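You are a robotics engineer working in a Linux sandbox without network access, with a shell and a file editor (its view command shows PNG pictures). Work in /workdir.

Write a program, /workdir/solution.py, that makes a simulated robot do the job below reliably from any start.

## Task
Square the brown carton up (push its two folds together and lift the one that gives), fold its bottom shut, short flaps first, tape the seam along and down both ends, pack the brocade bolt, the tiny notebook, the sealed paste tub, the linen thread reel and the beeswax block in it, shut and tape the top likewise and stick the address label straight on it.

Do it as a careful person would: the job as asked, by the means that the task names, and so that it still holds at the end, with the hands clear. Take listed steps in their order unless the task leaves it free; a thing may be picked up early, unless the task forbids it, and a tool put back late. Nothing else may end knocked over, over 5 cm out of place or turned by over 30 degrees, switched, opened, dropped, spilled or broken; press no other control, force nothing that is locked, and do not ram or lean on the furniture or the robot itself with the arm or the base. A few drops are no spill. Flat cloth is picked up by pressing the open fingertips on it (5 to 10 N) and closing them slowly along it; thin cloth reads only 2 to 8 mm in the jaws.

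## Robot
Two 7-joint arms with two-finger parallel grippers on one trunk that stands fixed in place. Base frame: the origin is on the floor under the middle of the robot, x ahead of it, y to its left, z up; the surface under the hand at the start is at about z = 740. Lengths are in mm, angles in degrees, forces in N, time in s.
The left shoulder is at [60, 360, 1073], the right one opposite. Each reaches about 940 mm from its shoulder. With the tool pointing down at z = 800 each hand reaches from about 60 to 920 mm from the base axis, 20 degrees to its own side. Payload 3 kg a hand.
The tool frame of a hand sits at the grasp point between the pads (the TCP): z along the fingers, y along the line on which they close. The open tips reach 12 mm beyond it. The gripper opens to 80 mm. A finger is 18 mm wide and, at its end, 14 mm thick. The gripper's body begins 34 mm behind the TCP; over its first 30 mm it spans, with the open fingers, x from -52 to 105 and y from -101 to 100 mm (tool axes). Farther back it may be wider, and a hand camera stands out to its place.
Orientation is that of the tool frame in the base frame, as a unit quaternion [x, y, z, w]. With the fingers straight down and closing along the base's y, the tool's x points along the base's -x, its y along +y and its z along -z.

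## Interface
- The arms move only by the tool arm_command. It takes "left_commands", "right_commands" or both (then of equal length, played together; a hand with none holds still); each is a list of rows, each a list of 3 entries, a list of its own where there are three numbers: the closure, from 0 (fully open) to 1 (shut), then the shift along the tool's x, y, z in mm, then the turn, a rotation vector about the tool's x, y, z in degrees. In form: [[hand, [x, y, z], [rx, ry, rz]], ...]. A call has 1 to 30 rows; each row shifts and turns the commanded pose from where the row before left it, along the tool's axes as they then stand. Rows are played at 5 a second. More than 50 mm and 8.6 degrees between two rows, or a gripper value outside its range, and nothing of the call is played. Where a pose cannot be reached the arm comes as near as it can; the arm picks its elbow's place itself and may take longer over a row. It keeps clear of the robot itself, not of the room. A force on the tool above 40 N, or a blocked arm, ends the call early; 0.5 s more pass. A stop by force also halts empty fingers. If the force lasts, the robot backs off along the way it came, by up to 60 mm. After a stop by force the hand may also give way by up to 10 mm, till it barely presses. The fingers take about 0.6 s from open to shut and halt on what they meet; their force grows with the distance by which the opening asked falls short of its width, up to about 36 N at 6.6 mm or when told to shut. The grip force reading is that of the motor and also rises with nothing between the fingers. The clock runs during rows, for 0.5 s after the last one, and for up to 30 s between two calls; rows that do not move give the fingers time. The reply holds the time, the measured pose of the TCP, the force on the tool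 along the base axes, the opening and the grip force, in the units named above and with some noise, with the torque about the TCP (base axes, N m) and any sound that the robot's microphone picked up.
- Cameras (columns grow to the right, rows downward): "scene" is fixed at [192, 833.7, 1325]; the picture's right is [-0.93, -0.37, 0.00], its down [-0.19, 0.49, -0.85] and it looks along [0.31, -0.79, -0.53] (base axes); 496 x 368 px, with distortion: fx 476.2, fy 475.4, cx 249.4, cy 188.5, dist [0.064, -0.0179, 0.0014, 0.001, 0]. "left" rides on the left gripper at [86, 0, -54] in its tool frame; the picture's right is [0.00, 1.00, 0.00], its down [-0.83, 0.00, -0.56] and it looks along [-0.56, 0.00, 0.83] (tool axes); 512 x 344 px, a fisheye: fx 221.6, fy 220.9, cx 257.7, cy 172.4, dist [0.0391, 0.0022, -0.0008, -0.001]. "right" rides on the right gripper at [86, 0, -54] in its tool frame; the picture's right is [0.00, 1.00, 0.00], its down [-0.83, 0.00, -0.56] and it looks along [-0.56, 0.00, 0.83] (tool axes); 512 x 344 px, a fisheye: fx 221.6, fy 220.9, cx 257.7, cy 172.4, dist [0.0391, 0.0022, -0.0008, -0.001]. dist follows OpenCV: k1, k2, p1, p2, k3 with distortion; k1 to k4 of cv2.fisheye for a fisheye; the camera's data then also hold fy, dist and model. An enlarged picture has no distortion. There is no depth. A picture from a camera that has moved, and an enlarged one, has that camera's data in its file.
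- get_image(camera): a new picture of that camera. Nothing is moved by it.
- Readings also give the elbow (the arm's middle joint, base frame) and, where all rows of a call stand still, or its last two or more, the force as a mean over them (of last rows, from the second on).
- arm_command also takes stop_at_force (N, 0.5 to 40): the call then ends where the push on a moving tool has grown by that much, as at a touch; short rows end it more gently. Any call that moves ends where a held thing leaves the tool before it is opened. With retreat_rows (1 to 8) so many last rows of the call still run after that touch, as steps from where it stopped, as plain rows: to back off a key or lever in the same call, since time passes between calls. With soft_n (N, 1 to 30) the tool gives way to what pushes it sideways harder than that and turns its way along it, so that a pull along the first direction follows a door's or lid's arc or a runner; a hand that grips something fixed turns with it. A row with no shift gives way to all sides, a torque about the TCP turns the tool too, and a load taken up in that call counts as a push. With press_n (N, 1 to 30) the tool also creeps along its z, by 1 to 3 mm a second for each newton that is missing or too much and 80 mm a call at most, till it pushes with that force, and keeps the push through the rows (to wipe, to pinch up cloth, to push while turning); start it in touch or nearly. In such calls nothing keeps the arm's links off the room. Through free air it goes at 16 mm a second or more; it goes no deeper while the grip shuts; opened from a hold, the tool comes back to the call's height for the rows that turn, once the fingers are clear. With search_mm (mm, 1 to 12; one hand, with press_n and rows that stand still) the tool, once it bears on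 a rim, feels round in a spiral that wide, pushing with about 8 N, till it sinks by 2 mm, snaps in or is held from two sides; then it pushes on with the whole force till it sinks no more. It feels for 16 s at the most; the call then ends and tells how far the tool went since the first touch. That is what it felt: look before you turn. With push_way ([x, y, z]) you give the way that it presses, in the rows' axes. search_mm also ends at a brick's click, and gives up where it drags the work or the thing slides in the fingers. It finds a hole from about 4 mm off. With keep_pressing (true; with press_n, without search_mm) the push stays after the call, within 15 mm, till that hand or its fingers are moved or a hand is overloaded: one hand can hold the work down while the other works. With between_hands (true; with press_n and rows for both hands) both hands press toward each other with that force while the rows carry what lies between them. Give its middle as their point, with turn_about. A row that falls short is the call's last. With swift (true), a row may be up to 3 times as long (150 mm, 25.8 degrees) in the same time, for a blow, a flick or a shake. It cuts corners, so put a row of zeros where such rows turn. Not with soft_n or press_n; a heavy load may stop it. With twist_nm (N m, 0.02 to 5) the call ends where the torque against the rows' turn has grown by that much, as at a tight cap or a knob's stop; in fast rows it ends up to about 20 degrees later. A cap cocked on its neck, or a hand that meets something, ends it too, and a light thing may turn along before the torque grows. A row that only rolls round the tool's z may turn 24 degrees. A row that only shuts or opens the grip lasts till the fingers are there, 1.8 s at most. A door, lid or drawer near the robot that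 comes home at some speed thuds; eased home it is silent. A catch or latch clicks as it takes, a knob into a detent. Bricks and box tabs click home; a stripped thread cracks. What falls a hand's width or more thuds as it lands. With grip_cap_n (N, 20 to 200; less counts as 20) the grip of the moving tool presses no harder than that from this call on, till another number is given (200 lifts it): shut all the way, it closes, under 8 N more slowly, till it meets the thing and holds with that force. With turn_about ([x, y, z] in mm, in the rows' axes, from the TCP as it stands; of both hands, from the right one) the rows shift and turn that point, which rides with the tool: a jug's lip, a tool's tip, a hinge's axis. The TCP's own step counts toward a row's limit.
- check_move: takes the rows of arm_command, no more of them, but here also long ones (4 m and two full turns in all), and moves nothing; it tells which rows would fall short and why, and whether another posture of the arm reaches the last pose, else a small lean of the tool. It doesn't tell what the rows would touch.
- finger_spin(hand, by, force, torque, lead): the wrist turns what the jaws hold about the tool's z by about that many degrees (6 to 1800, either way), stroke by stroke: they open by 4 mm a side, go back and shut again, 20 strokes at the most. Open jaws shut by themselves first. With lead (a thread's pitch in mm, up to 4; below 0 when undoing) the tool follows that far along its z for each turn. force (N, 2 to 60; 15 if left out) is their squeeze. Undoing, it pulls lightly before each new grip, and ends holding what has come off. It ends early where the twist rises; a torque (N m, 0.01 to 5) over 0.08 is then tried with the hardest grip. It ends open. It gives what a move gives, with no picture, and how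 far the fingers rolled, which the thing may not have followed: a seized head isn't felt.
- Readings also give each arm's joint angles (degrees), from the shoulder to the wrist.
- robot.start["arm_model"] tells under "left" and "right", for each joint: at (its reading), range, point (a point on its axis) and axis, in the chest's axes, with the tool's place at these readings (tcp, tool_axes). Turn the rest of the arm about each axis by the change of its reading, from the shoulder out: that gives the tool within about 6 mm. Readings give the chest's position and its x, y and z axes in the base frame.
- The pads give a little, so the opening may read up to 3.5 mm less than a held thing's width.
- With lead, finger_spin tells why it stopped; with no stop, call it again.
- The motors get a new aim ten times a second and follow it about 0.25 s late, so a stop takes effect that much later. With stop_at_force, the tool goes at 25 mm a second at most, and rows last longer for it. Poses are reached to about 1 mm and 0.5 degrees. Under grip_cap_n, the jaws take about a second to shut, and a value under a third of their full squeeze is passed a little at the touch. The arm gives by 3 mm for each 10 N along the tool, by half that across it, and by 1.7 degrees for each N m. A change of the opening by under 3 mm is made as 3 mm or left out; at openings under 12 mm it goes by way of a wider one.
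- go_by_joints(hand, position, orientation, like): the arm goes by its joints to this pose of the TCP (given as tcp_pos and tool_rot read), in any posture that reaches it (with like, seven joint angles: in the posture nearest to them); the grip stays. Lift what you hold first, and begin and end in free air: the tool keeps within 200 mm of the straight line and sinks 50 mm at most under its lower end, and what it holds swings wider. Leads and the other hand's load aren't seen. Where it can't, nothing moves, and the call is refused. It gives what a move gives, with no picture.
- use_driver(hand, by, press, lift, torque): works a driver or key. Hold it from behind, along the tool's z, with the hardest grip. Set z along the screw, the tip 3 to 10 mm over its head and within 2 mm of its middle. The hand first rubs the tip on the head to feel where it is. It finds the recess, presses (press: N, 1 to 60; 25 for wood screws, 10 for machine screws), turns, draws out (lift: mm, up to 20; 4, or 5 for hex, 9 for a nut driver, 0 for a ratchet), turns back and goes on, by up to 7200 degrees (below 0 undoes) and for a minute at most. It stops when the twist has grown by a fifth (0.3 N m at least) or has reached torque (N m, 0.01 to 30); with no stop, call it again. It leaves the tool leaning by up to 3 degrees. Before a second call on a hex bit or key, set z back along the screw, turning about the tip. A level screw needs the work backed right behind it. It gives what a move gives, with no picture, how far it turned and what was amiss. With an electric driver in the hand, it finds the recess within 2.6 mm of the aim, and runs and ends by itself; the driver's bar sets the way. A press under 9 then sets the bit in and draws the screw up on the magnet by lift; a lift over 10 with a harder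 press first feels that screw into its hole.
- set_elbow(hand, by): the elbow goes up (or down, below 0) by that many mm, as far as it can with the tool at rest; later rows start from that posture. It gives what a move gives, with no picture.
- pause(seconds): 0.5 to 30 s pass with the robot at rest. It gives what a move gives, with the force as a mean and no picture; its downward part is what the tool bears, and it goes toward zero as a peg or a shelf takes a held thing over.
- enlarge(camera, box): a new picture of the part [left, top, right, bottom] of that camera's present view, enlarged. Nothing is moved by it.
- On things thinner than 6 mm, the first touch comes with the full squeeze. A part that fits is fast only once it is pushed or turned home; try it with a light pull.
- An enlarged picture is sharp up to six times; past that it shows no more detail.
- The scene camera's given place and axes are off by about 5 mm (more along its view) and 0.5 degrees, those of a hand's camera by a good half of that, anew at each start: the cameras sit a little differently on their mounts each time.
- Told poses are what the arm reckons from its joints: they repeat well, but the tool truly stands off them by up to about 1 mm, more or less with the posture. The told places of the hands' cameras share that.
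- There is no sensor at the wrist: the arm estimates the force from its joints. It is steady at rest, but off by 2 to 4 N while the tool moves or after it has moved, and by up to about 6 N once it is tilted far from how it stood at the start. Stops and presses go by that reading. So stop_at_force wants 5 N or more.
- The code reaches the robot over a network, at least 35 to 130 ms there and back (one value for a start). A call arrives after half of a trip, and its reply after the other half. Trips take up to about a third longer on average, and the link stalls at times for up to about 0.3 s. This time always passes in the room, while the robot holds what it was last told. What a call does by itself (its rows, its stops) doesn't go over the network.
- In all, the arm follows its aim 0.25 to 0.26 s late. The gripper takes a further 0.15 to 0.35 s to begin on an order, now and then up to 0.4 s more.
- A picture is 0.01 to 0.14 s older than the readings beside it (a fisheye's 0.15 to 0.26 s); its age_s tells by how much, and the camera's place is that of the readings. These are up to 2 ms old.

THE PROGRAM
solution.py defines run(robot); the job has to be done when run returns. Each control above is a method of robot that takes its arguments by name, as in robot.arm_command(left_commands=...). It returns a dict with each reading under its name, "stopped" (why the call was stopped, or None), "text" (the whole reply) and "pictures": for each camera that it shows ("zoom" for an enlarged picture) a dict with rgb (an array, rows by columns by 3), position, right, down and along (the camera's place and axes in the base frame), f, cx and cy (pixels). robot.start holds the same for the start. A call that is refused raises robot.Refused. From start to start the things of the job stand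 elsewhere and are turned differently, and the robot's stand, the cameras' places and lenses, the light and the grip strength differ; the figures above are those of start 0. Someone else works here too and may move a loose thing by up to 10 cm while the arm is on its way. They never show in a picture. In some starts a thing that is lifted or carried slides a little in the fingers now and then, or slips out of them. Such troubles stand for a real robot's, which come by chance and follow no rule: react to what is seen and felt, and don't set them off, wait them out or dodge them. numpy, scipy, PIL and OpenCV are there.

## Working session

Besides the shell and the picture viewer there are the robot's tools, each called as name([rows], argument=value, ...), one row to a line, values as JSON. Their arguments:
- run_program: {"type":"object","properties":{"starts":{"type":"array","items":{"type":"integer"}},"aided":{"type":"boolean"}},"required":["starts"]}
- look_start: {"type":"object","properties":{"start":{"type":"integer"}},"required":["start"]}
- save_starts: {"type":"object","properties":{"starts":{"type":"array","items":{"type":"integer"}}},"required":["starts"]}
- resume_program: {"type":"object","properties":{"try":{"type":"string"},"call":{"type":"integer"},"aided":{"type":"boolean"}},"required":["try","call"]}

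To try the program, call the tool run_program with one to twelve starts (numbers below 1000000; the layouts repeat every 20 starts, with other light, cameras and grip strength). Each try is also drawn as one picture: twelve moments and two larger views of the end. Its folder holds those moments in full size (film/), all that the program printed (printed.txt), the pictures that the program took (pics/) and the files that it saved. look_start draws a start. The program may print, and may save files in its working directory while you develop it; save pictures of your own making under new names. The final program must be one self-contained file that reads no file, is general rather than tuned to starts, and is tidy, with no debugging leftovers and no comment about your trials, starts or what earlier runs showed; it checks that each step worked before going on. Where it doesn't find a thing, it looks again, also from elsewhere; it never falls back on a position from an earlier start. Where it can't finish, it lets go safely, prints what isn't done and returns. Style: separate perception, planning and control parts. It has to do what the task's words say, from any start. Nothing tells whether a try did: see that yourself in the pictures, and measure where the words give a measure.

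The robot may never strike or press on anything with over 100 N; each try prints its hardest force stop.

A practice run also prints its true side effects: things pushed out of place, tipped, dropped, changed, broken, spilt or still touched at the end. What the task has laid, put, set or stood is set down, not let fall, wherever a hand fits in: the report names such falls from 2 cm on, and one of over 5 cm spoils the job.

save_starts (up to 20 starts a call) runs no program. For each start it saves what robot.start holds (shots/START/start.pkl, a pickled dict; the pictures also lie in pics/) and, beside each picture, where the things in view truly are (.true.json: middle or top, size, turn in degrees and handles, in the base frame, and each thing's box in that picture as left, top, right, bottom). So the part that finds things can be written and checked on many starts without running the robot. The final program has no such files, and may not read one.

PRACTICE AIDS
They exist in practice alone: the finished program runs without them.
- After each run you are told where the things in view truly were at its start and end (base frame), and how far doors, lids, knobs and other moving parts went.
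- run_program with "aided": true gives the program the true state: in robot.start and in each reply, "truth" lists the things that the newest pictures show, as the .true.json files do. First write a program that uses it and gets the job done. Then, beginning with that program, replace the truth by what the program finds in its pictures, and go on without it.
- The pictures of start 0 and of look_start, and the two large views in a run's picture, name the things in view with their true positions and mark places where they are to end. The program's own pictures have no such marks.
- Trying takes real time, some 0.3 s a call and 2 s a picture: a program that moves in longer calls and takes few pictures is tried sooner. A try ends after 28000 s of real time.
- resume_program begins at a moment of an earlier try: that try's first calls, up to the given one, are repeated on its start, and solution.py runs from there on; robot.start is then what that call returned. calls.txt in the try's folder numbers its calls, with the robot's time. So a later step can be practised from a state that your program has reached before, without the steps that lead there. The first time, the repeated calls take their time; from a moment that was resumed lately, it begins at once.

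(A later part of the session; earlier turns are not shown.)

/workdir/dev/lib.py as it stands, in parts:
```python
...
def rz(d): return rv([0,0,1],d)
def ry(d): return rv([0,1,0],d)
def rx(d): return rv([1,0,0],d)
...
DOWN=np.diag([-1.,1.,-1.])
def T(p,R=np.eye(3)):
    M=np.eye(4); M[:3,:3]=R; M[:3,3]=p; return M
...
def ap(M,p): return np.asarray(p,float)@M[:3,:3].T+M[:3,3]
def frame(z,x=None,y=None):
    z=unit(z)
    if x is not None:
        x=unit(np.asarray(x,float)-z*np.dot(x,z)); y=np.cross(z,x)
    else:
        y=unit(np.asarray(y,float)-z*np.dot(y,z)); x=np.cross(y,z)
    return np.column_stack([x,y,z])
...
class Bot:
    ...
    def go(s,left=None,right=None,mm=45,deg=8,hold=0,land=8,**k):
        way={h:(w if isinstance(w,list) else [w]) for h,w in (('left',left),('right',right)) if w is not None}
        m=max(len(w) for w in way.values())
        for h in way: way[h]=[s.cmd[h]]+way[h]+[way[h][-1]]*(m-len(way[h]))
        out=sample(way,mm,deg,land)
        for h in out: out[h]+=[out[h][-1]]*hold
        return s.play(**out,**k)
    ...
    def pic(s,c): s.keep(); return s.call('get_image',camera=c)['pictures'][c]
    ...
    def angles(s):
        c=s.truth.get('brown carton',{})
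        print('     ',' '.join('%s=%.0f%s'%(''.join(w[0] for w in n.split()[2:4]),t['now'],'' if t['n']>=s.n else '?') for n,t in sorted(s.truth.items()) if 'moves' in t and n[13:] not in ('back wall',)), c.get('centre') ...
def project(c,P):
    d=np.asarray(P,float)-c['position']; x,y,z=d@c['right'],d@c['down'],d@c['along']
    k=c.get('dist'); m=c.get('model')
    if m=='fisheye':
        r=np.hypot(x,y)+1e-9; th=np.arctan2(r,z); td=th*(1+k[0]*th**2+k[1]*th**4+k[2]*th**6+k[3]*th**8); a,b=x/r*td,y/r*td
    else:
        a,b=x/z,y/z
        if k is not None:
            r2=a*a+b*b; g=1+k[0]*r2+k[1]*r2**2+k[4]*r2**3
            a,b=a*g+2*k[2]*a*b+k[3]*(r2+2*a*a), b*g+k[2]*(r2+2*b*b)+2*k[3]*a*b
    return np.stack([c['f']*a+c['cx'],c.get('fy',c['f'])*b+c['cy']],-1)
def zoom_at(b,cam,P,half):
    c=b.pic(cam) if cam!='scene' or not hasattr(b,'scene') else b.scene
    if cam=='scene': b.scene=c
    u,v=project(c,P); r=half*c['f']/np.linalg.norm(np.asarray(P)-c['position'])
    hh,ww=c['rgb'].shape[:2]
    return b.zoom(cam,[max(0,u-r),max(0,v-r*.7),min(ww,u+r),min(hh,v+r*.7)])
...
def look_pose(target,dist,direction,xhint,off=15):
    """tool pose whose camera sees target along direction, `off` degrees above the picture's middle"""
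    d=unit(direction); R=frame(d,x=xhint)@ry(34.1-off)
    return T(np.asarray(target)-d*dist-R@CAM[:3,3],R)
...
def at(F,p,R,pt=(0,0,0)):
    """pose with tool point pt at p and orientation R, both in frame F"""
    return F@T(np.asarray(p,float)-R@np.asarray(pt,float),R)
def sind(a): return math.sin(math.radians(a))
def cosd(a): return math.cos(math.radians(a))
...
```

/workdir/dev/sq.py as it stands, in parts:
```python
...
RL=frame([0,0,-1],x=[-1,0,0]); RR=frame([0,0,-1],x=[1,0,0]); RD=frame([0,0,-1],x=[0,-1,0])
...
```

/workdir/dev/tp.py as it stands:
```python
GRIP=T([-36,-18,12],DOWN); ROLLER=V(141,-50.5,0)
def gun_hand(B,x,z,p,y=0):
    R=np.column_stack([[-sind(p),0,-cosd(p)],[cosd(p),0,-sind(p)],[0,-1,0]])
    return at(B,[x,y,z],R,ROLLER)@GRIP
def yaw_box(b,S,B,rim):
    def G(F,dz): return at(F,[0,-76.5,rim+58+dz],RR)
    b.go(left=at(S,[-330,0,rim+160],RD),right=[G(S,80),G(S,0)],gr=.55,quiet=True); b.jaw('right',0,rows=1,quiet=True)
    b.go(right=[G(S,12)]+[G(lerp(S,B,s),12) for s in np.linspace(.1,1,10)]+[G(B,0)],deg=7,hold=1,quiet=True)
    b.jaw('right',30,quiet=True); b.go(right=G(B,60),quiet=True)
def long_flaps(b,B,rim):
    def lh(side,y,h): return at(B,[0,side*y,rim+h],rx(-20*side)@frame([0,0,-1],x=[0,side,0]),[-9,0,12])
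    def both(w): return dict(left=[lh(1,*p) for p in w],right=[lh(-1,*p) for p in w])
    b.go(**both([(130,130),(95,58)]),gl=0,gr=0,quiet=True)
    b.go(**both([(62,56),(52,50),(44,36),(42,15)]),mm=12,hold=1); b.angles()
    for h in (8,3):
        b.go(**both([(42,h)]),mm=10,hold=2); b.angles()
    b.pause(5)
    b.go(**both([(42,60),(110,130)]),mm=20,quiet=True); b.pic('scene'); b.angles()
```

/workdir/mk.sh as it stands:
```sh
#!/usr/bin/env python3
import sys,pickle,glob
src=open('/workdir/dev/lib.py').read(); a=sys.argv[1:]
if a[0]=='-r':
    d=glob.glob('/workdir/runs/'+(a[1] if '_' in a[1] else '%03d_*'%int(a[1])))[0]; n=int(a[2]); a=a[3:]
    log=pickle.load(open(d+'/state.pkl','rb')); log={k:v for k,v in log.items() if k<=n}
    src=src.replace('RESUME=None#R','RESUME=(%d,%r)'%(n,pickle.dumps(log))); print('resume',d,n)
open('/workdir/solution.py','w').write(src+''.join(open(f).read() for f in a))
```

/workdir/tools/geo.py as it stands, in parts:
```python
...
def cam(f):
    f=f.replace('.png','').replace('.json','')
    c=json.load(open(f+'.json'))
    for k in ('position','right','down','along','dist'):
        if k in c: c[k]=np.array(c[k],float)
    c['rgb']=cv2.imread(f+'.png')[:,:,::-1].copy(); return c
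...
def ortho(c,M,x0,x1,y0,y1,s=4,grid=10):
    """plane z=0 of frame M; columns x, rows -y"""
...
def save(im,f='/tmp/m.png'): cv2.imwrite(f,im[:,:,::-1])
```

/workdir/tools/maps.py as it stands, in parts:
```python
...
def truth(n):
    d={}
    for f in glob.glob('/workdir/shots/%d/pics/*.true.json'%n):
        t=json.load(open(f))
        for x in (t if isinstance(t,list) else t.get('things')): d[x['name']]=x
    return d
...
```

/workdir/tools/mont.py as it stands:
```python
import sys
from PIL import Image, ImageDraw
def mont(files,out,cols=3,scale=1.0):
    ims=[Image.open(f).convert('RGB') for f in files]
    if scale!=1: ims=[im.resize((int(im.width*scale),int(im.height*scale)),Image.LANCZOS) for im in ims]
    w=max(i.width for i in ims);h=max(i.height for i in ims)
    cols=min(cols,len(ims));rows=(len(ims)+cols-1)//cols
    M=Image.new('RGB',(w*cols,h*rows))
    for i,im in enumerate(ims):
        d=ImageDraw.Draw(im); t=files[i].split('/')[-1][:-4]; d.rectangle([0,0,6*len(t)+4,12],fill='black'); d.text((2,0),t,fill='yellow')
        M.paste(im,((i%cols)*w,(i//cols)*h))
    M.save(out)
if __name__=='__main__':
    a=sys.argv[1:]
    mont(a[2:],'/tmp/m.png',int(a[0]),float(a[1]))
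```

View /tmp/m.png

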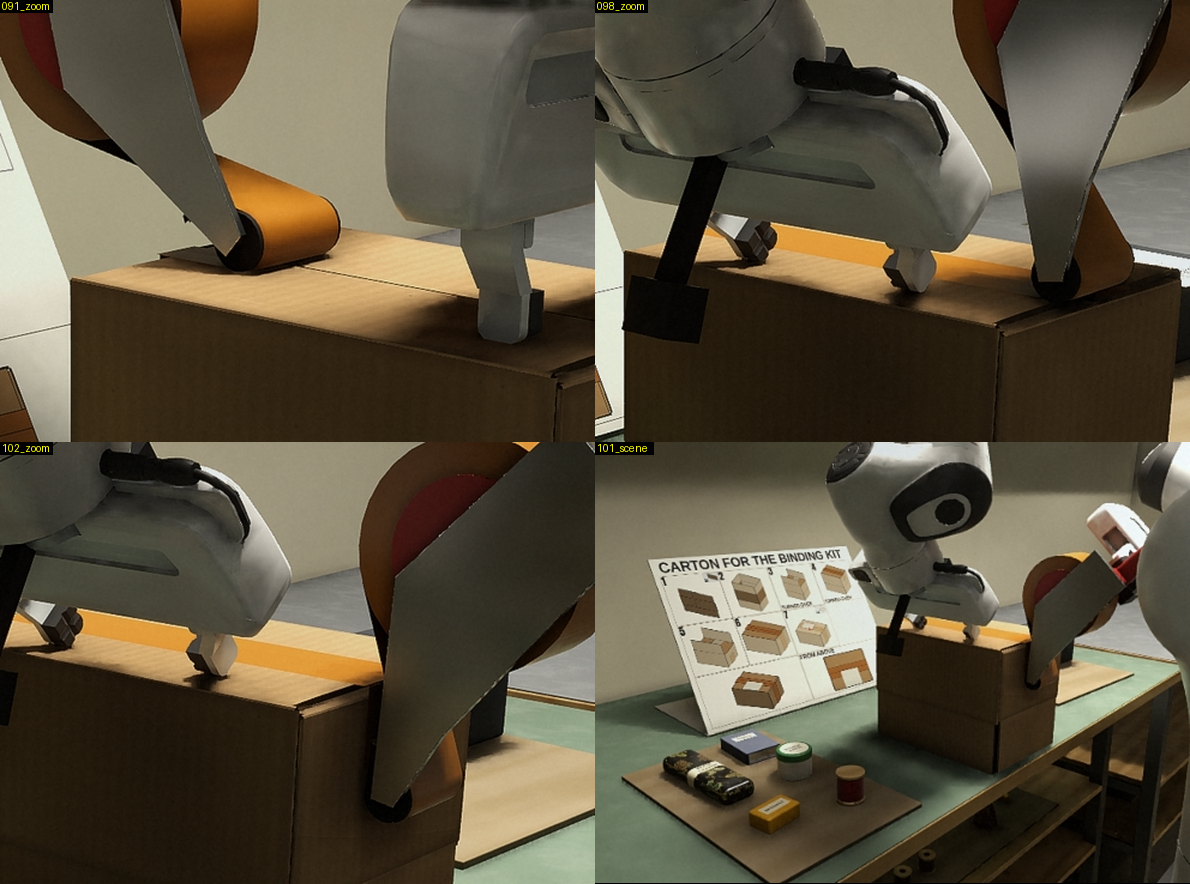

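```bash
cd /workdir
cat > dev/e17.py <<'E'
def main(b):
    B=b.mem['B']; top=181
    def R(x,z,p): return gun_hand(B,x,z,p)
    b.go(right=R(-140,top-50,-40),mm=8,hold=2)
    b.go(right=[R(-140,top+40,-20),gun_hand(B,0,top+60,0,y=-250)],left=T([0,30,100])@b.cmd['left']); b.pic('scene'); b.angles()
    zoom_at(b,'scene',ap(B,[-30,0,150]),150)
    for P,d,xh in (([113,0,150],[-.6,-.4,-.6],[0,1,0]),([-113,0,150],[.6,-.4,-.6],[0,1,0])):
        b.go(left=look_pose(ap(B,P),260,d,xh),quiet=True); zoom_at(b,'left',ap(B,P),100)
E
./mk.sh -r 032_start8 75 dev/sq.py dev/tp.py dev/e17.py;  tail -2 runs/032_start8/calls.txt
```

```text
resume /workdir/runs/032_start8 75
74 160.0 s get_image
75 160.1 s enlarge
```

resume_program(try="032_start8", call=75, aided=true)

```text
start 8: the program ran to its end; ended at 168 s after 6 calls; force stops 0; side effects: kit gun is still touched; picture: runs/033_start8/film.png
truly, at the start (base frame, mm): brown carton middle [559.0, 103.0, 742.0], turned -85.0 degrees; brocade bolt middle [663.0, 420.0, 758.0], turned -89.0 degrees; brown carton inside top [514.0, 99.0, 818.0], turned -85.0 degrees; tiny notebook middle [707.0, 324.0, 755.0], turned -95.0 degrees; sealed paste tub middle [602.0, 326.0, 765.0], turned -91.0 degrees; linen thread reel middle [496.0, 323.0, 765.0], turned -91.0 degrees; beeswax block middle [523.0, 418.0, 756.0], turned -83.0 degrees; address label middle [614.0, -414.0, 821.0], turned -95.0 degrees; brown carton back bottom flap middle [482.0, -54.0, 751.0], turned to 0.0 degrees (shut 90.0, open 0.0); brown carton right bottom flap middle [489.0, -89.0, 744.0], turned to -0.0 degrees (shut 90.0, open 0.0); brown carton back wall middle [571.0, -47.0, 751.0], turned to 178.0 degrees (shut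 90.0, open 0.0); goods board middle [597.0, 376.0, 743.0], turned -91.0 degrees; brown carton front bottom flap middle [470.0, 96.0, 742.0], turned to 0.0 degrees (shut 90.0, open 0.0); brown carton back top flap middle [659.0, -40.0, 751.0], turned to 0.0 degrees (shut 90.0, open 0.0); brown carton left bottom flap middle [471.0, 131.0, 748.0], turned to 0.0 degrees (shut 90.0, open 0.0); brown carton left wall middle [556.0, 138.0, 748.0], turned to 2.0 degrees (shut 90.0, open 0.0)
truly, at the end (base frame, mm): brown carton middle [513.0, -16.0, 866.0], turned 0.0 degrees; brocade bolt middle [663.0, 420.0, 758.0], turned -89.0 degrees; brown carton inside top [512.0, 61.0, 911.0], turned 0.0 degrees; tiny notebook middle [707.0, 324.0, 755.0], turned -95.0 degrees; sealed paste tub middle [602.0, 326.0, 765.0], turned -91.0 degrees; linen thread reel middle [496.0, 323.0, 765.0], turned -91.0 degrees; beeswax block middle [523.0, 418.0, 756.0], turned -83.0 degrees; address label middle [614.0, -414.0, 821.0], turned -95.0 degrees; red tape gun middle [563.0, -189.0, 1122.0], turned -98.0 degrees; brown carton right bottom flap middle [589.0, 63.0, 911.0], turned to 93.0 degrees (shut 90.0, open 0.0); brown carton right wall middle [627.0, 62.0, 866.0], turned to 87.4 degrees (shut 90.0, open 0.0); brown carton back bottom flap middle [518.0, 100.0, 917.0], turned to 90.4 degrees (shut 90.0, open 0.0); brown carton front bottom flap middle [512.0, 23.0, 917.0], turned to 90.4 degrees (shut 90.0, open 0.0); brown carton back wall middle [518.0, 138.0, 866.0], turned to 92.6 degrees (shut 90.0, open 0.0); carton leaflet middle [896.0, 116.0, 873.0], turned -92.0 degrees; brown carton left bottom flap middle [441.0, 59.0, 911.0], turned to 94.1 degrees (shut 90.0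, open 0.0)
truly, parts that move: brown carton back bottom flap turns from 90 (shut) to 0 (open) degrees: 0 at the start, 0 to 90.4 on the way, 90.4 at the end; brown carton right bottom flap turns from 90 (shut) to 0 (open) degrees: -0 at the start, -0 to 93 on the way, 93 at the end; brown carton back wall turns from 90 (shut) to 0 (open) degrees: 178 at the start, 92.6 to 178 on the way, 92.6 at the end; brown carton front bottom flap turns from 90 (shut) to 0 (open) degrees: 0 at the start, 0 to 90.4 on the way, 90.4 at the end; brown carton back top flap turns from 90 (shut) to 0 (open) degrees: 0 at the start, 0 to 0 on the way, 0 at the end; brown carton left bottom flap turns from 90 (shut) to 0 (open) degrees: 0 at the start, 0 to 94.1 on the way, 94.1 at the end; brown carton left wall turns from 90 (shut) to 0 (open) degrees: 2 at the start, 2 to 87.4 on the way, 87.4 at the end; brown carton left top flap turns from 90 (shut) to 0 (open) degrees: -0 at the start, -0 to -0 on the way, -0 at the end
#76  t=162 |L e(1 1 5) F(2 0 11) o80 |R e(-0 -0 -1) F(4 -2 -5) o22
#77  t=165 |L e(-1 0 0) F(1 2 -0) o80 |R e(0 -0 0) F(2 0 -5) o22
      bb=90 fb=90 lb=94 lw=87 rb=93 rw=87 [513.0, -16.0, 866.0] 0.0 90
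#81  t=168 |L e(-63 18 1) F(-0 0 2) o80 |R e(-0 -0 0) F(-1 0 -4) o22
   short left [ 13.  62.   4.  28.  22. 117. -67.]
real 20 s, began at 7486
```

```bash
cd /workdir && python3 tools/mont.py 2 1.3 $(ls runs/033_start8/pics/*zoom.png | tail -1) $(ls runs/033_start8/pics/*scene.png | tail -1); tail -2 runs/033_start8/calls.txt; ls runs/033_start8/film
```

```text
80 165.6 s enlarge
81 168.1 s arm_command
00_131s.png
01_141s.png
02_141s.png
03_151s.png
04_151s.png
05_160s.png
06_160s.png
07_165s.png
08_165s.png
09_165s.png
10_165s.png
11_168s.png
```

View /tmp/m.png

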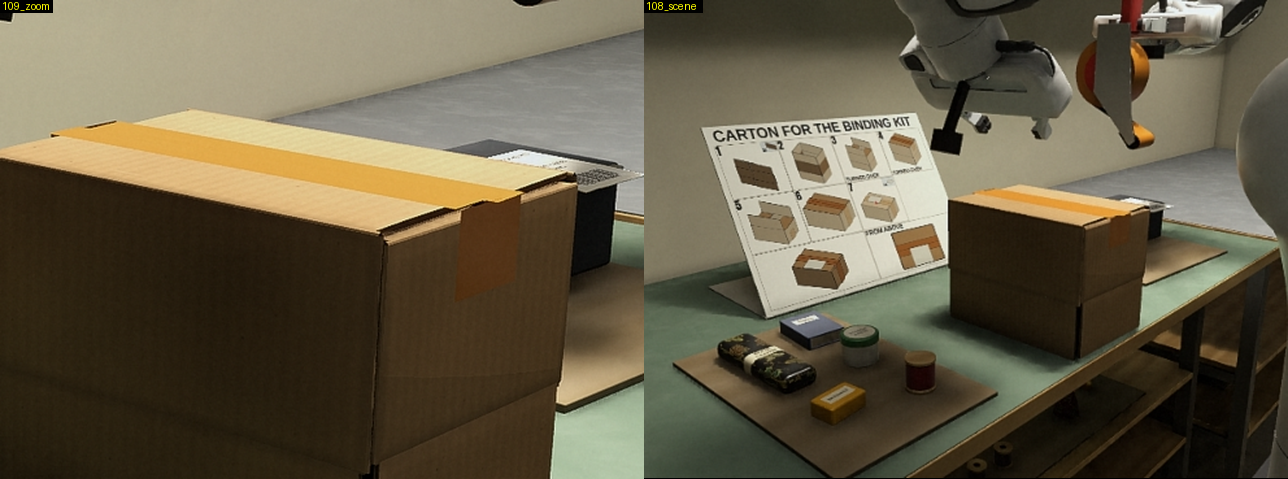

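```bash
cd /workdir && cat > dev/e18.py <<'E'
def main(b):
    B=b.mem['B']; top=181
    def R(x,z,p): return gun_hand(B,x,z,p)
    b.go(right=[R(-110,top+8,-45)],mm=6,deg=5,hold=1)
    for a in (45,90): b.go(right=R(-112-8*sind(a),top+8*cosd(a),-45-a/12),mm=6,hold=1,tag='a%d'%a)
    for d in (15,30,45,55): b.go(right=R(-120,top-d,-53),mm=6,hold=1,tag='d%d'%d)
    for p in (50,47,44,41,38):
        r=b.go(right=R(-120,top-55,-p),mm=6,hold=1,tag='p%d'%p)
        if 'snap' in r['text']: break
    b.go(right=R(-140,top-55,-p),mm=8,hold=1)
    b.go(right=[R(-140,top+40,-20),gun_hand(B,0,top+60,0,y=-250)],left=T([0,30,100])@b.cmd['left']); b.pic('scene'); b.angles()
    zoom_at(b,'scene',ap(B,[-30,0,150]),150)
    b.strict=False
    P=[113,0,150]; b.go(left=look_pose(ap(B,P),200,[-.35,-.3,-.9],[1,0,0]),quiet=True); b.pic('left')
    b.go(left=T([520,330,1100],ry(35)@DOWN@rz(-150)),quiet=True); b.pic('left')
E
./mk.sh -r 032_start8 72 dev/sq.py dev/tp.py dev/e18.py
```

```text
resume /workdir/runs/032_start8 72
```

resume_program(try="032_start8", call=72, aided=true)

```text
start 8: the program ran to its end; ended at 181 s after 19 calls; force stops 0; side effects: kit gun is still touched; picture: runs/034_start8/film.png
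truly, at the start (base frame, mm): brown carton middle [559.0, 103.0, 742.0], turned -85.0 degrees; brocade bolt middle [663.0, 420.0, 758.0], turned -89.0 degrees; brown carton inside top [514.0, 99.0, 818.0], turned -85.0 degrees; tiny notebook middle [707.0, 324.0, 755.0], turned -95.0 degrees; sealed paste tub middle [602.0, 326.0, 765.0], turned -91.0 degrees; linen thread reel middle [496.0, 323.0, 765.0], turned -91.0 degrees; beeswax block middle [523.0, 418.0, 756.0], turned -83.0 degrees; address label middle [614.0, -414.0, 821.0], turned -95.0 degrees; brown carton back bottom flap middle [482.0, -54.0, 751.0], turned to 0.0 degrees (shut 90.0, open 0.0); brown carton right bottom flap middle [489.0, -89.0, 744.0], turned to -0.0 degrees (shut 90.0, open 0.0); brown carton back wall middle [571.0, -47.0, 751.0], turned to 178.0 degrees (shut 90.0, open 0.0); goods board middle [597.0, 376.0, 743.0], turned -91.0 degrees; brown carton front bottom flap middle [470.0, 96.0, 742.0], turned to 0.0 degrees (shut 90.0, open 0.0); brown carton back top flap middle [659.0, -40.0, 751.0], turned to 0.0 degrees (shut 90.0, open 0.0); brown carton left bottom flap middle [471.0, 131.0, 748.0], turned to 0.0 degrees (shut 90.0, open 0.0); brown carton left wall middle [556.0, 138.0, 748.0], turned to 2.0 degrees (shut 90.0, open 0.0)
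truly, at the end (base frame, mm): brown carton middle [512.0, -16.0, 866.0], turned 0.0 degrees; brocade bolt middle [663.0, 420.0, 758.0], turned -89.0 degrees; brown carton inside top [512.0, 61.0, 911.0], turned 0.0 degrees; tiny notebook middle [707.0, 324.0, 755.0], turned -95.0 degrees; sealed paste tub middle [602.0, 326.0, 765.0], turned -91.0 degrees; linen thread reel middle [496.0, 323.0, 765.0], turned -91.0 degrees; beeswax block middle [523.0, 418.0, 756.0], turned -83.0 degrees; address label middle [614.0, -414.0, 821.0], turned -95.0 degrees; red tape gun middle [563.0, -189.0, 1122.0], turned 63.0 degrees; brown carton back bottom flap middle [518.0, 100.0, 917.0], turned to 90.4 degrees (shut 90.0, open 0.0); brown carton back wall middle [518.0, 138.0, 866.0], turned to 92.6 degrees (shut 90.0, open 0.0); brown carton front bottom flap middle [512.0, 23.0, 917.0], turned to 90.4 degrees (shut 90.0, open 0.0); brown carton left bottom flap middle [441.0, 59.0, 911.0], turned to 94.1 degrees (shut 90.0, open 0.0); goods board middle [597.0, 376.0, 743.0], turned -91.0 degrees; brown carton right wall middle [627.0, 62.0, 866.0], turned to 87.4 degrees (shut 90.0, open 0.0); brown carton left wall middle [403.0, 61.0, 866.0], turned to 87.4 degrees (shut 90.0, open 0.0)
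truly, parts that move: brown carton back bottom flap turns from 90 (shut) to 0 (open) degrees: 0 at the start, 0 to 90.4 on the way, 90.4 at the end; brown carton right bottom flap turns from 90 (shut) to 0 (open) degrees: -0 at the start, -0 to 93 on the way, 93 at the end; brown carton back wall turns from 90 (shut) to 0 (open) degrees: 178 at the start, 92.6 to 178 on the way, 92.6 at the end; brown carton front bottom flap turns from 90 (shut) to 0 (open) degrees: 0 at the start, 0 to 90.4 on the way, 90.4 at the end; brown carton back top flap turns from 90 (shut) to 0 (open) degrees: 0 at the start, 0 to 0 on the way, 0 at the end; brown carton left bottom flap turns from 90 (shut) to 0 (open) degrees: 0 at the start, 0 to 94.1 on the way, 94.1 at the end; brown carton left wall turns from 90 (shut) to 0 (open) degrees: 2 at the start, 2 to 87.4 on the way, 87.4 at the end; brown carton left top flap turns from 90 (shut) to 0 (open) degrees: -0 at the start, -0 to -0 on the way, -0 at the end
#73  t=157 |L e(-0 1 5) F(-1 0 12) o80 |R e(0 -0 0) F(3 -1 1) o22
#74 a45 t=159 |L e(-0 1 5) F(-1 0 12) o80 |R e(-1 -0 -1) F(-1 0 -2) o22
#75 a90 t=160 |L e(0 1 5) F(1 -0 11) o80 |R e(-2 1 1) F(-4 1 3) o22
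#76 d15 t=162 |L e(1 1 5) F(2 -0 11) o80 |R e(-1 0 -1) F(-1 -0 -4) o22 >> heard: rip
#77 d30 t=163 |L e(1 1 5) F(2 -0 11) o80 |R e(-1 -0 -1) F(-2 -0 -4) o22
#78 d45 t=164 |L e(1 1 5) F(2 -0 11) o80 |R e(-1 -0 -1) F(-2 0 -3) o22
#79 d55 t=166 |L e(1 1 5) F(2 -0 11) o80 |R e(-1 -0 -0) F(-1 1 -4) o22
#80 p50 t=167 |L e(1 1 5) F(2 -0 11) o80 |R e(-1 -0 -2) F(-2 -1 -5) o22
#81 p47 t=168 |L e(1 1 5) F(2 -0 11) o80 |R e(-1 0 -1) F(-5 0 -4) o22
#82 p44 t=169 |L e(1 1 5) F(2 -0 11) o80 |R e(-1 -0 -1) F(-2 0 -5) o22 >> heard: snap
#83  t=170 |L e(1 1 5) F(2 0 12) o80 |R e(-0 0 -0) F(3 1 -6) o22
#84  t=174 |L e(-0 0 0) F(-0 1 1) o80 |R e(-1 -1 -0) F(1 -0 -5) o22
      bb=90 fb=90 lb=94 lw=87 rb=93 rw=87 [512.0, -16.0, 866.0] 0.0 90
real 57 s, began at 7638
```

```bash
cd /workdir && python3 tools/mont.py 3 1.0 $(ls runs/034_start8/pics/*zoom.png | tail -1) $(ls runs/034_start8/pics/*left.png | tail -3 | head -1) $(ls runs/034_start8/pics/*left.png | tail -1); tail -2 runs/034_start8/calls.txt
```

```text
90 180.6 s arm_command
91 180.6 s get_image
```

View /tmp/m.png

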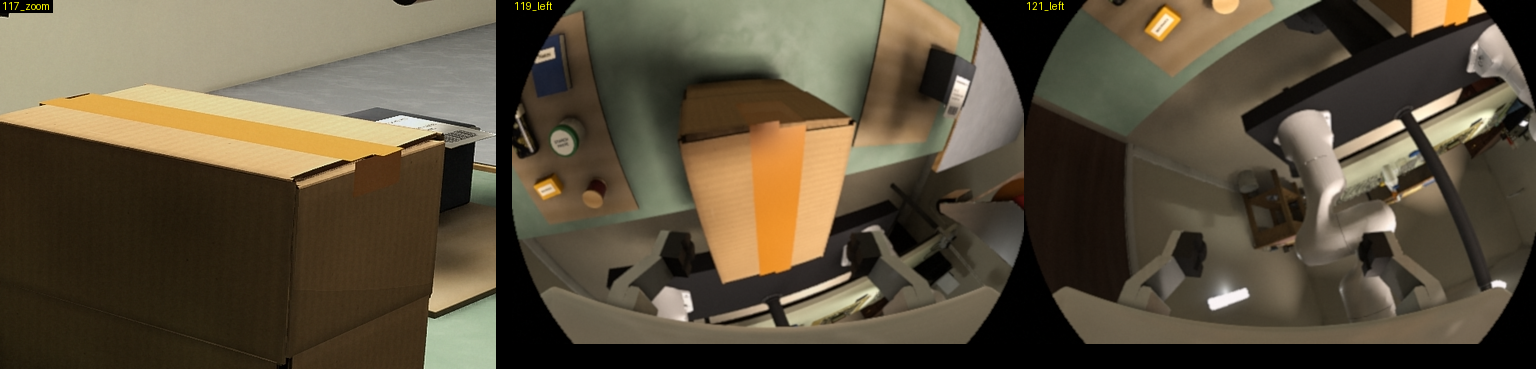

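```bash
cd /workdir
python3 - <<'E'
import sys; sys.path.insert(0,'tools')
from geo import *
c=cam('runs/034_start8/pics/119_left'); z=cam('runs/034_start8/pics/117_zoom'); z2=cam('runs/033_start8/pics/109_zoom')
M=T([628.5,61,921],np.column_stack([[0,1,0],[0,0,1],[1,0,0]]))
N=T([401.5,61,921],np.column_stack([[0,-1,0],[0,0,1],[-1,0,0]]))
g=lambda im:np.clip(im*1.8,0,255).astype(np.uint8)
save(np.hstack([g(ortho(c,M,-60,60,-110,10,4)),g(ortho(z,N,-60,60,-110,10,4)),g(ortho(z2,N,-60,60,-110,10,4))]))
E
```

```text
(no output)
```

View /tmp/m.png

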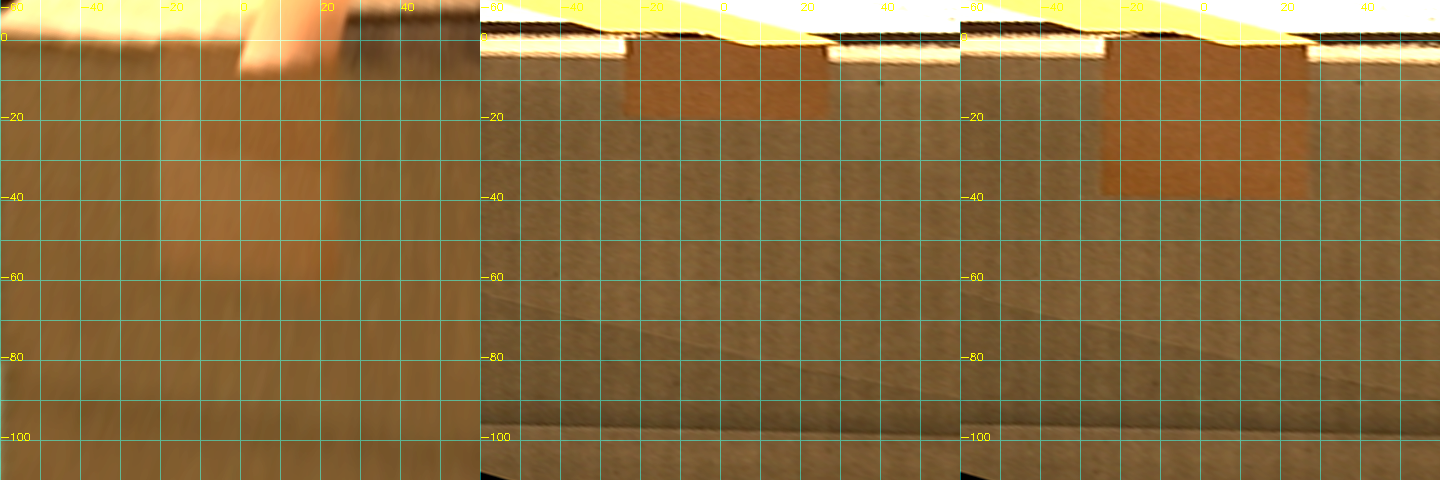

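```bash
cd /workdir
cat > dev/e19.py <<'E'
def main(b):
    B=b.mem['B']; top=178.5
    def A(h): return at(B,[-70,0,top+h],RL,[0,0,12])
    def R(x,z,p): return gun_hand(B,x,z,p)
    b.go(left=A(-8),right=[R(135,top-55,25),R(117,top-55,25)],mm=8,hold=2); b.angles()
    b.go(right=R(117,top-10,25),mm=10,hold=1); b.angles()
    arc=[R(111+6*cosd(a),top+6*sind(a),25-a/6) for a in (0,45,90)]
    b.go(right=arc+[R(70,top+7,10)],mm=8,deg=4,hold=2); b.pic('scene'); b.angles(); zoom_at(b,'scene',ap(B,[60,0,200]),120)
    def Sd(h): return at(B,[0,58,top+h],rx(-40)@frame([0,0,-1],x=[0,1,0]),[9,0,12])
    b.go(left=[A(60),T([0,60,0])@Sd(70),Sd(10)],quiet=True)
    b.go(left=Sd(-9),mm=8,hold=2)
    b.go(right=[R(0,top+7,-10)],mm=15,hold=1)
    b.go(right=[R(-108,top+4,-45)],mm=15,hold=1); b.angles()
    arc=[R(-111-5*sind(a),top+4*cosd(a),-45-a/8) for a in (45,90)]
    b.go(right=arc+[R(-116,top-30,-56)],mm=6,deg=4,hold=1); b.angles()
    b.go(right=R(-116,top-62,-56),mm=8,hold=1); b.angles(); zoom_at(b,'scene',ap(B,[-113,0,150]),100)
    for p in (52,48,45,42,39):
        r=b.go(right=R(-116,top-62,-p),mm=6,hold=1,tag='p%d'%p)
        if 'snap' in r['text']: break
    b.go(right=R(-140,top-62,-p),mm=8,hold=1)
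    b.go(right=[R(-140,top+40,-20),gun_hand(B,0,top+60,0,y=-250)],left=T([0,30,100])@b.cmd['left']); b.pic('scene'); b.angles()
    zoom_at(b,'scene',ap(B,[-30,0,150]),150)
E
./mk.sh -r 031_start8 59 dev/sq.py dev/tp.py dev/e19.py
```

```text
resume /workdir/runs/031_start8 59
```

resume_program(try="031_start8", call=59, aided=true)

```text
start 8: the program ran to its end; ended at 170 s after 22 calls; force stops 0; side effects: kit carton on the floor; kit gun is still touched; picture: runs/035_start8/film.png
truly, at the start (base frame, mm): brown carton middle [559.0, 103.0, 742.0], turned -85.0 degrees; brocade bolt middle [663.0, 420.0, 758.0], turned -89.0 degrees; brown carton inside top [514.0, 99.0, 818.0], turned -85.0 degrees; tiny notebook middle [707.0, 324.0, 755.0], turned -95.0 degrees; sealed paste tub middle [602.0, 326.0, 765.0], turned -91.0 degrees; linen thread reel middle [496.0, 323.0, 765.0], turned -91.0 degrees; beeswax block middle [523.0, 418.0, 756.0], turned -83.0 degrees; address label middle [614.0, -414.0, 821.0], turned -95.0 degrees; brown carton back bottom flap middle [482.0, -54.0, 751.0], turned to 0.0 degrees (shut 90.0, open 0.0); brown carton right bottom flap middle [489.0, -89.0, 744.0], turned to -0.0 degrees (shut 90.0, open 0.0); brown carton back wall middle [571.0, -47.0, 751.0], turned to 178.0 degrees (shut 90.0, open 0.0); goods board middle [597.0, 376.0, 743.0], turned -91.0 degrees; brown carton front bottom flap middle [470.0, 96.0, 742.0], turned to 0.0 degrees (shut 90.0, open 0.0); brown carton back top flap middle [659.0, -40.0, 751.0], turned to 0.0 degrees (shut 90.0, open 0.0); brown carton left bottom flap middle [471.0, 131.0, 748.0], turned to 0.0 degrees (shut 90.0, open 0.0); brown carton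 left wall middle [556.0, 138.0, 748.0], turned to 2.0 degrees (shut 90.0, open 0.0)
truly, at the end (base frame, mm): brown carton middle [532.0, 369.0, 113.0], turned 6.0 degrees; brocade bolt middle [663.0, 420.0, 758.0], turned -89.0 degrees; brown carton inside top [451.0, 405.0, 111.0], turned 6.0 degrees; tiny notebook middle [707.0, 324.0, 755.0], turned -95.0 degrees; sealed paste tub middle [602.0, 326.0, 765.0], turned -91.0 degrees; linen thread reel middle [496.0, 323.0, 765.0], turned -91.0 degrees; beeswax block middle [523.0, 418.0, 756.0], turned -83.0 degrees; address label middle [614.0, -414.0, 821.0], turned -95.0 degrees; red tape gun middle [564.0, -189.0, 1116.0], turned -20.0 degrees; goods board middle [597.0, 376.0, 743.0], turned -91.0 degrees; carton leaflet middle [896.0, 116.0, 873.0], turned -92.0 degrees; label feeder middle [647.0, -417.0, 783.0], turned -95.0 degrees; taping board middle [633.0, -337.0, 743.0], turned -95.0 degrees
truly, parts that move: brown carton back bottom flap turns from 90 (shut) to 0 (open) degrees: 0 at the start, 0 to 90.4 on the way, 90.4 at the end; brown carton right bottom flap turns from 90 (shut) to 0 (open) degrees: -0 at the start, -0 to 93 on the way, 93 at the end; brown carton back wall turns from 90 (shut) to 0 (open) degrees: 178 at the start, 92.6 to 178 on the way, 92.6 at the end; brown carton front bottom flap turns from 90 (shut) to 0 (open) degrees: 0 at the start, 0 to 90.4 on the way, 90.4 at the end; brown carton back top flap turns from 90 (shut) to 0 (open) degrees: 0 at the start, 0 to 0 on the way, 0 at the end; brown carton left bottom flap turns from 90 (shut) to 0 (open) degrees: 0 at the start, 0 to 94.1 on the way, 94.1 at the end; brown carton left wall turns from 90 (shut)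 to 0 (open) degrees: 2 at the start, 2 to 87.4 on the way, 87.4 at the end; brown carton left top flap turns from 90 (shut) to 0 (open) degrees: -0 at the start, -0 to -0 on the way, -0 at the end
#60  t=133 |L e(1 -1 8) F(-3 0 21) o78 |R e(3 -2 1) F(7 1 -4) o22
      bb=90 fb=90 lb=94 lt=-0 lw=87 rb=93 [511.0, -17.0, 866.0] 0.0 90
#61  t=135 |L e(1 -1 8) F(-3 0 22) o78 |R e(2 -2 0) F(5 -0 -6) o22 >> heard: rip
      bb=90 fb=90 lb=94 lt=-0 lw=87 rb=93 [511.0, -17.0, 866.0] 0.0 90
#62  t=139 |L e(1 -0 8) F(-3 1 22) o79 |R e(3 -2 0) F(9 1 -4) o28 >> heard: rip, rip
      bb=90 fb=90 lb=94 lt=-0 lw=87 rb=93 [511.0, -17.0, 866.0] 0.0 90
#66  t=144 |L e(-0 1 -0) F(0 1 2) o80 |R e(0 -0 -0) F(1 -0 -5) o22 >> heard: snap, thud
#67  t=146 |L e(-0 1 0) F(0 1 3) o80 |R e(0 -0 -0) F(1 -0 -5) o22
#68  t=149 |L e(-1 1 0) F(-0 1 2) o80 |R e(0 -0 -0) F(0 1 -5) o22
#69  t=152 |L e(-0 0 0) F(0 1 1) o80 |R e(0 -0 -1) F(3 -0 -5) o22
      bb=90? fb=90? lb=94? lt=-0? lw=87? rb=93? [532.0, 369.0, 113.0] 6.0 92
#70  t=156 |L e(-1 1 0) F(1 3 1) o80 |R e(0 -0 -1) F(3 0 -5) o22
      bb=90? fb=90? lb=94? lt=-0? lw=87? rb=93? [532.0, 369.0, 113.0] 6.0 92
#71  t=158 |L e(-1 1 0) F(1 3 1) o80 |R e(1 -0 -1) F(0 1 -4) o22
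      bb=90? fb=90? lb=94? lt=-0? lw=87? rb=93? [532.0, 369.0, 113.0] 6.0 92
#73 p52 t=159 |L e(-1 1 0) F(1 3 1) o80 |R e(0 -0 -1) F(1 1 -5) o22
#74 p48 t=160 |L e(-0 1 0) F(1 3 1) o80 |R e(1 0 -1) F(-0 -0 -4) o22
#75 p45 t=162 |L e(-0 1 0) F(1 3 2) o80 |R e(1 0 -1) F(0 -0 -7) o22
#76 p42 t=163 |L e(-1 1 0) F(1 3 2) o80 |R e(0 0 -1) F(-1 -1 -6) o22
#77 p39 t=164 |L e(-0 1 0) F(1 3 2) o80 |R e(1 0 -1) F(0 -1 -5) o22
#78  t=166 |L e(-0 1 0) F(1 2 1) o80 |R e(1 0 -1) F(3 0 -4) o22
#79  t=170 |L e(-0 0 -1) F(-0 1 0) o80 |R e(-0 0 0) F(2 3 -7) o22
      bb=90? fb=90? lb=94? lt=-0? lw=87? rb=93? [532.0, 369.0, 113.0] 6.0 92
real 76 s, began at 7788
```

```bash
cd /workdir && python3 tools/mont.py 2 1.3 $(ls runs/035_start8/pics/*zoom.png | head -2 | tail -1) $(ls runs/035_start8/pics/*zoom.png | head -1); ls runs/035_start8/pics/*zoom.png
```

```text
runs/035_start8/pics/084_zoom.png
runs/035_start8/pics/091_zoom.png
runs/035_start8/pics/100_zoom.png
runs/035_start8/pics/110_zoom.png
```

View /tmp/m.png

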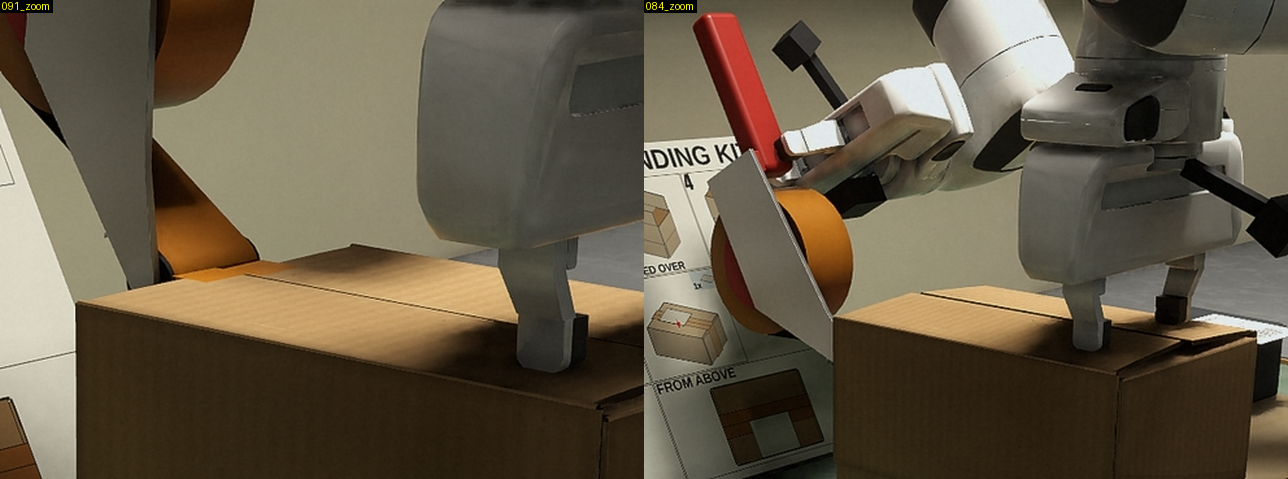

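```bash
cd /workdir
cat > tools/ortho20.py <<'E'
from maps import *
ims=[]
for n in range(20):
    c=cam('/workdir/shots/%d/pics/000_scene'%n); d=truth(n)
    M=T([0,0,740],rz(-90))
    im=ortho(c,M,-500,500,200,1100,s=.38,grid=100).copy()
    cv2.putText(im,str(n),(5,35),0,.7,(255,255,255),2); ims.append(im)
    print(n,d['brown carton']['centre'][:2],d['brown carton']['yaw'],d.get('carton leaflet',{}).get('centre'),d.get('carton leaflet',{}).get('yaw'),np.round(c['position']))
save(np.vstack([np.hstack(ims[i:i+5]) for i in range(0,20,5)]))
E
cd tools && python3 ortho20.py
```

```text
0 [465.0, 8.0] -73.0 [843.0, -137.0, 873.0] -96.0 [ 192.  834. 1325.]
1 [636.0, 66.0] -69.0 None None [ -36. -773. 1241.]
2 [487.0, 177.0] -93.0 [881.0, 38.0, 873.0] -88.0 [  78. 1000. 1104.]
3 [514.0, 154.0] -93.0 [834.0, 72.0, 873.0] -95.0 [ -94. 1291. 1253.]
4 [466.0, -34.0] -89.0 None None [ 269. -981. 1252.]
5 [608.0, 148.0] -60.0 None None [  56. -736. 1271.]
6 [559.0, 60.0] -100.0 None None [ -23.  854. 1152.]
7 [601.0, 32.0] -84.0 None None [  87. -789. 1302.]
8 [559.0, 103.0] -85.0 None None [  11.  780. 1110.]
9 [670.0, 23.0] -83.0 None None [ 274. -871. 1168.]
10 [434.0, 43.0] -70.0 [776.0, -22.0, 873.0] -85.0 [ 299. -968. 1276.]
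11 [588.0, 204.0] -86.0 None None [  56.  883. 1138.]
12 [484.0, 31.0] -99.0 None None [  44. 1211. 1225.]
13 [538.0, 124.0] -106.0 None None [ 229.  942. 1237.]
14 [612.0, 36.0] -122.0 None None [ 394.  912. 1262.]
15 [541.0, 62.0] -100.0 None None [  82.  852. 1197.]
16 [620.0, 74.0] -71.0 None None [-217.  874. 1118.]
17 [500.0, 23.0] -74.0 [915.0, -75.0, 873.0] -94.0 [  46. -923. 1095.]
18 [538.0, 145.0] -101.0 None None [ 359.  982. 1291.]
19 [502.0, 87.0] -100.0 None None [ 195. 1290. 1150.]
```

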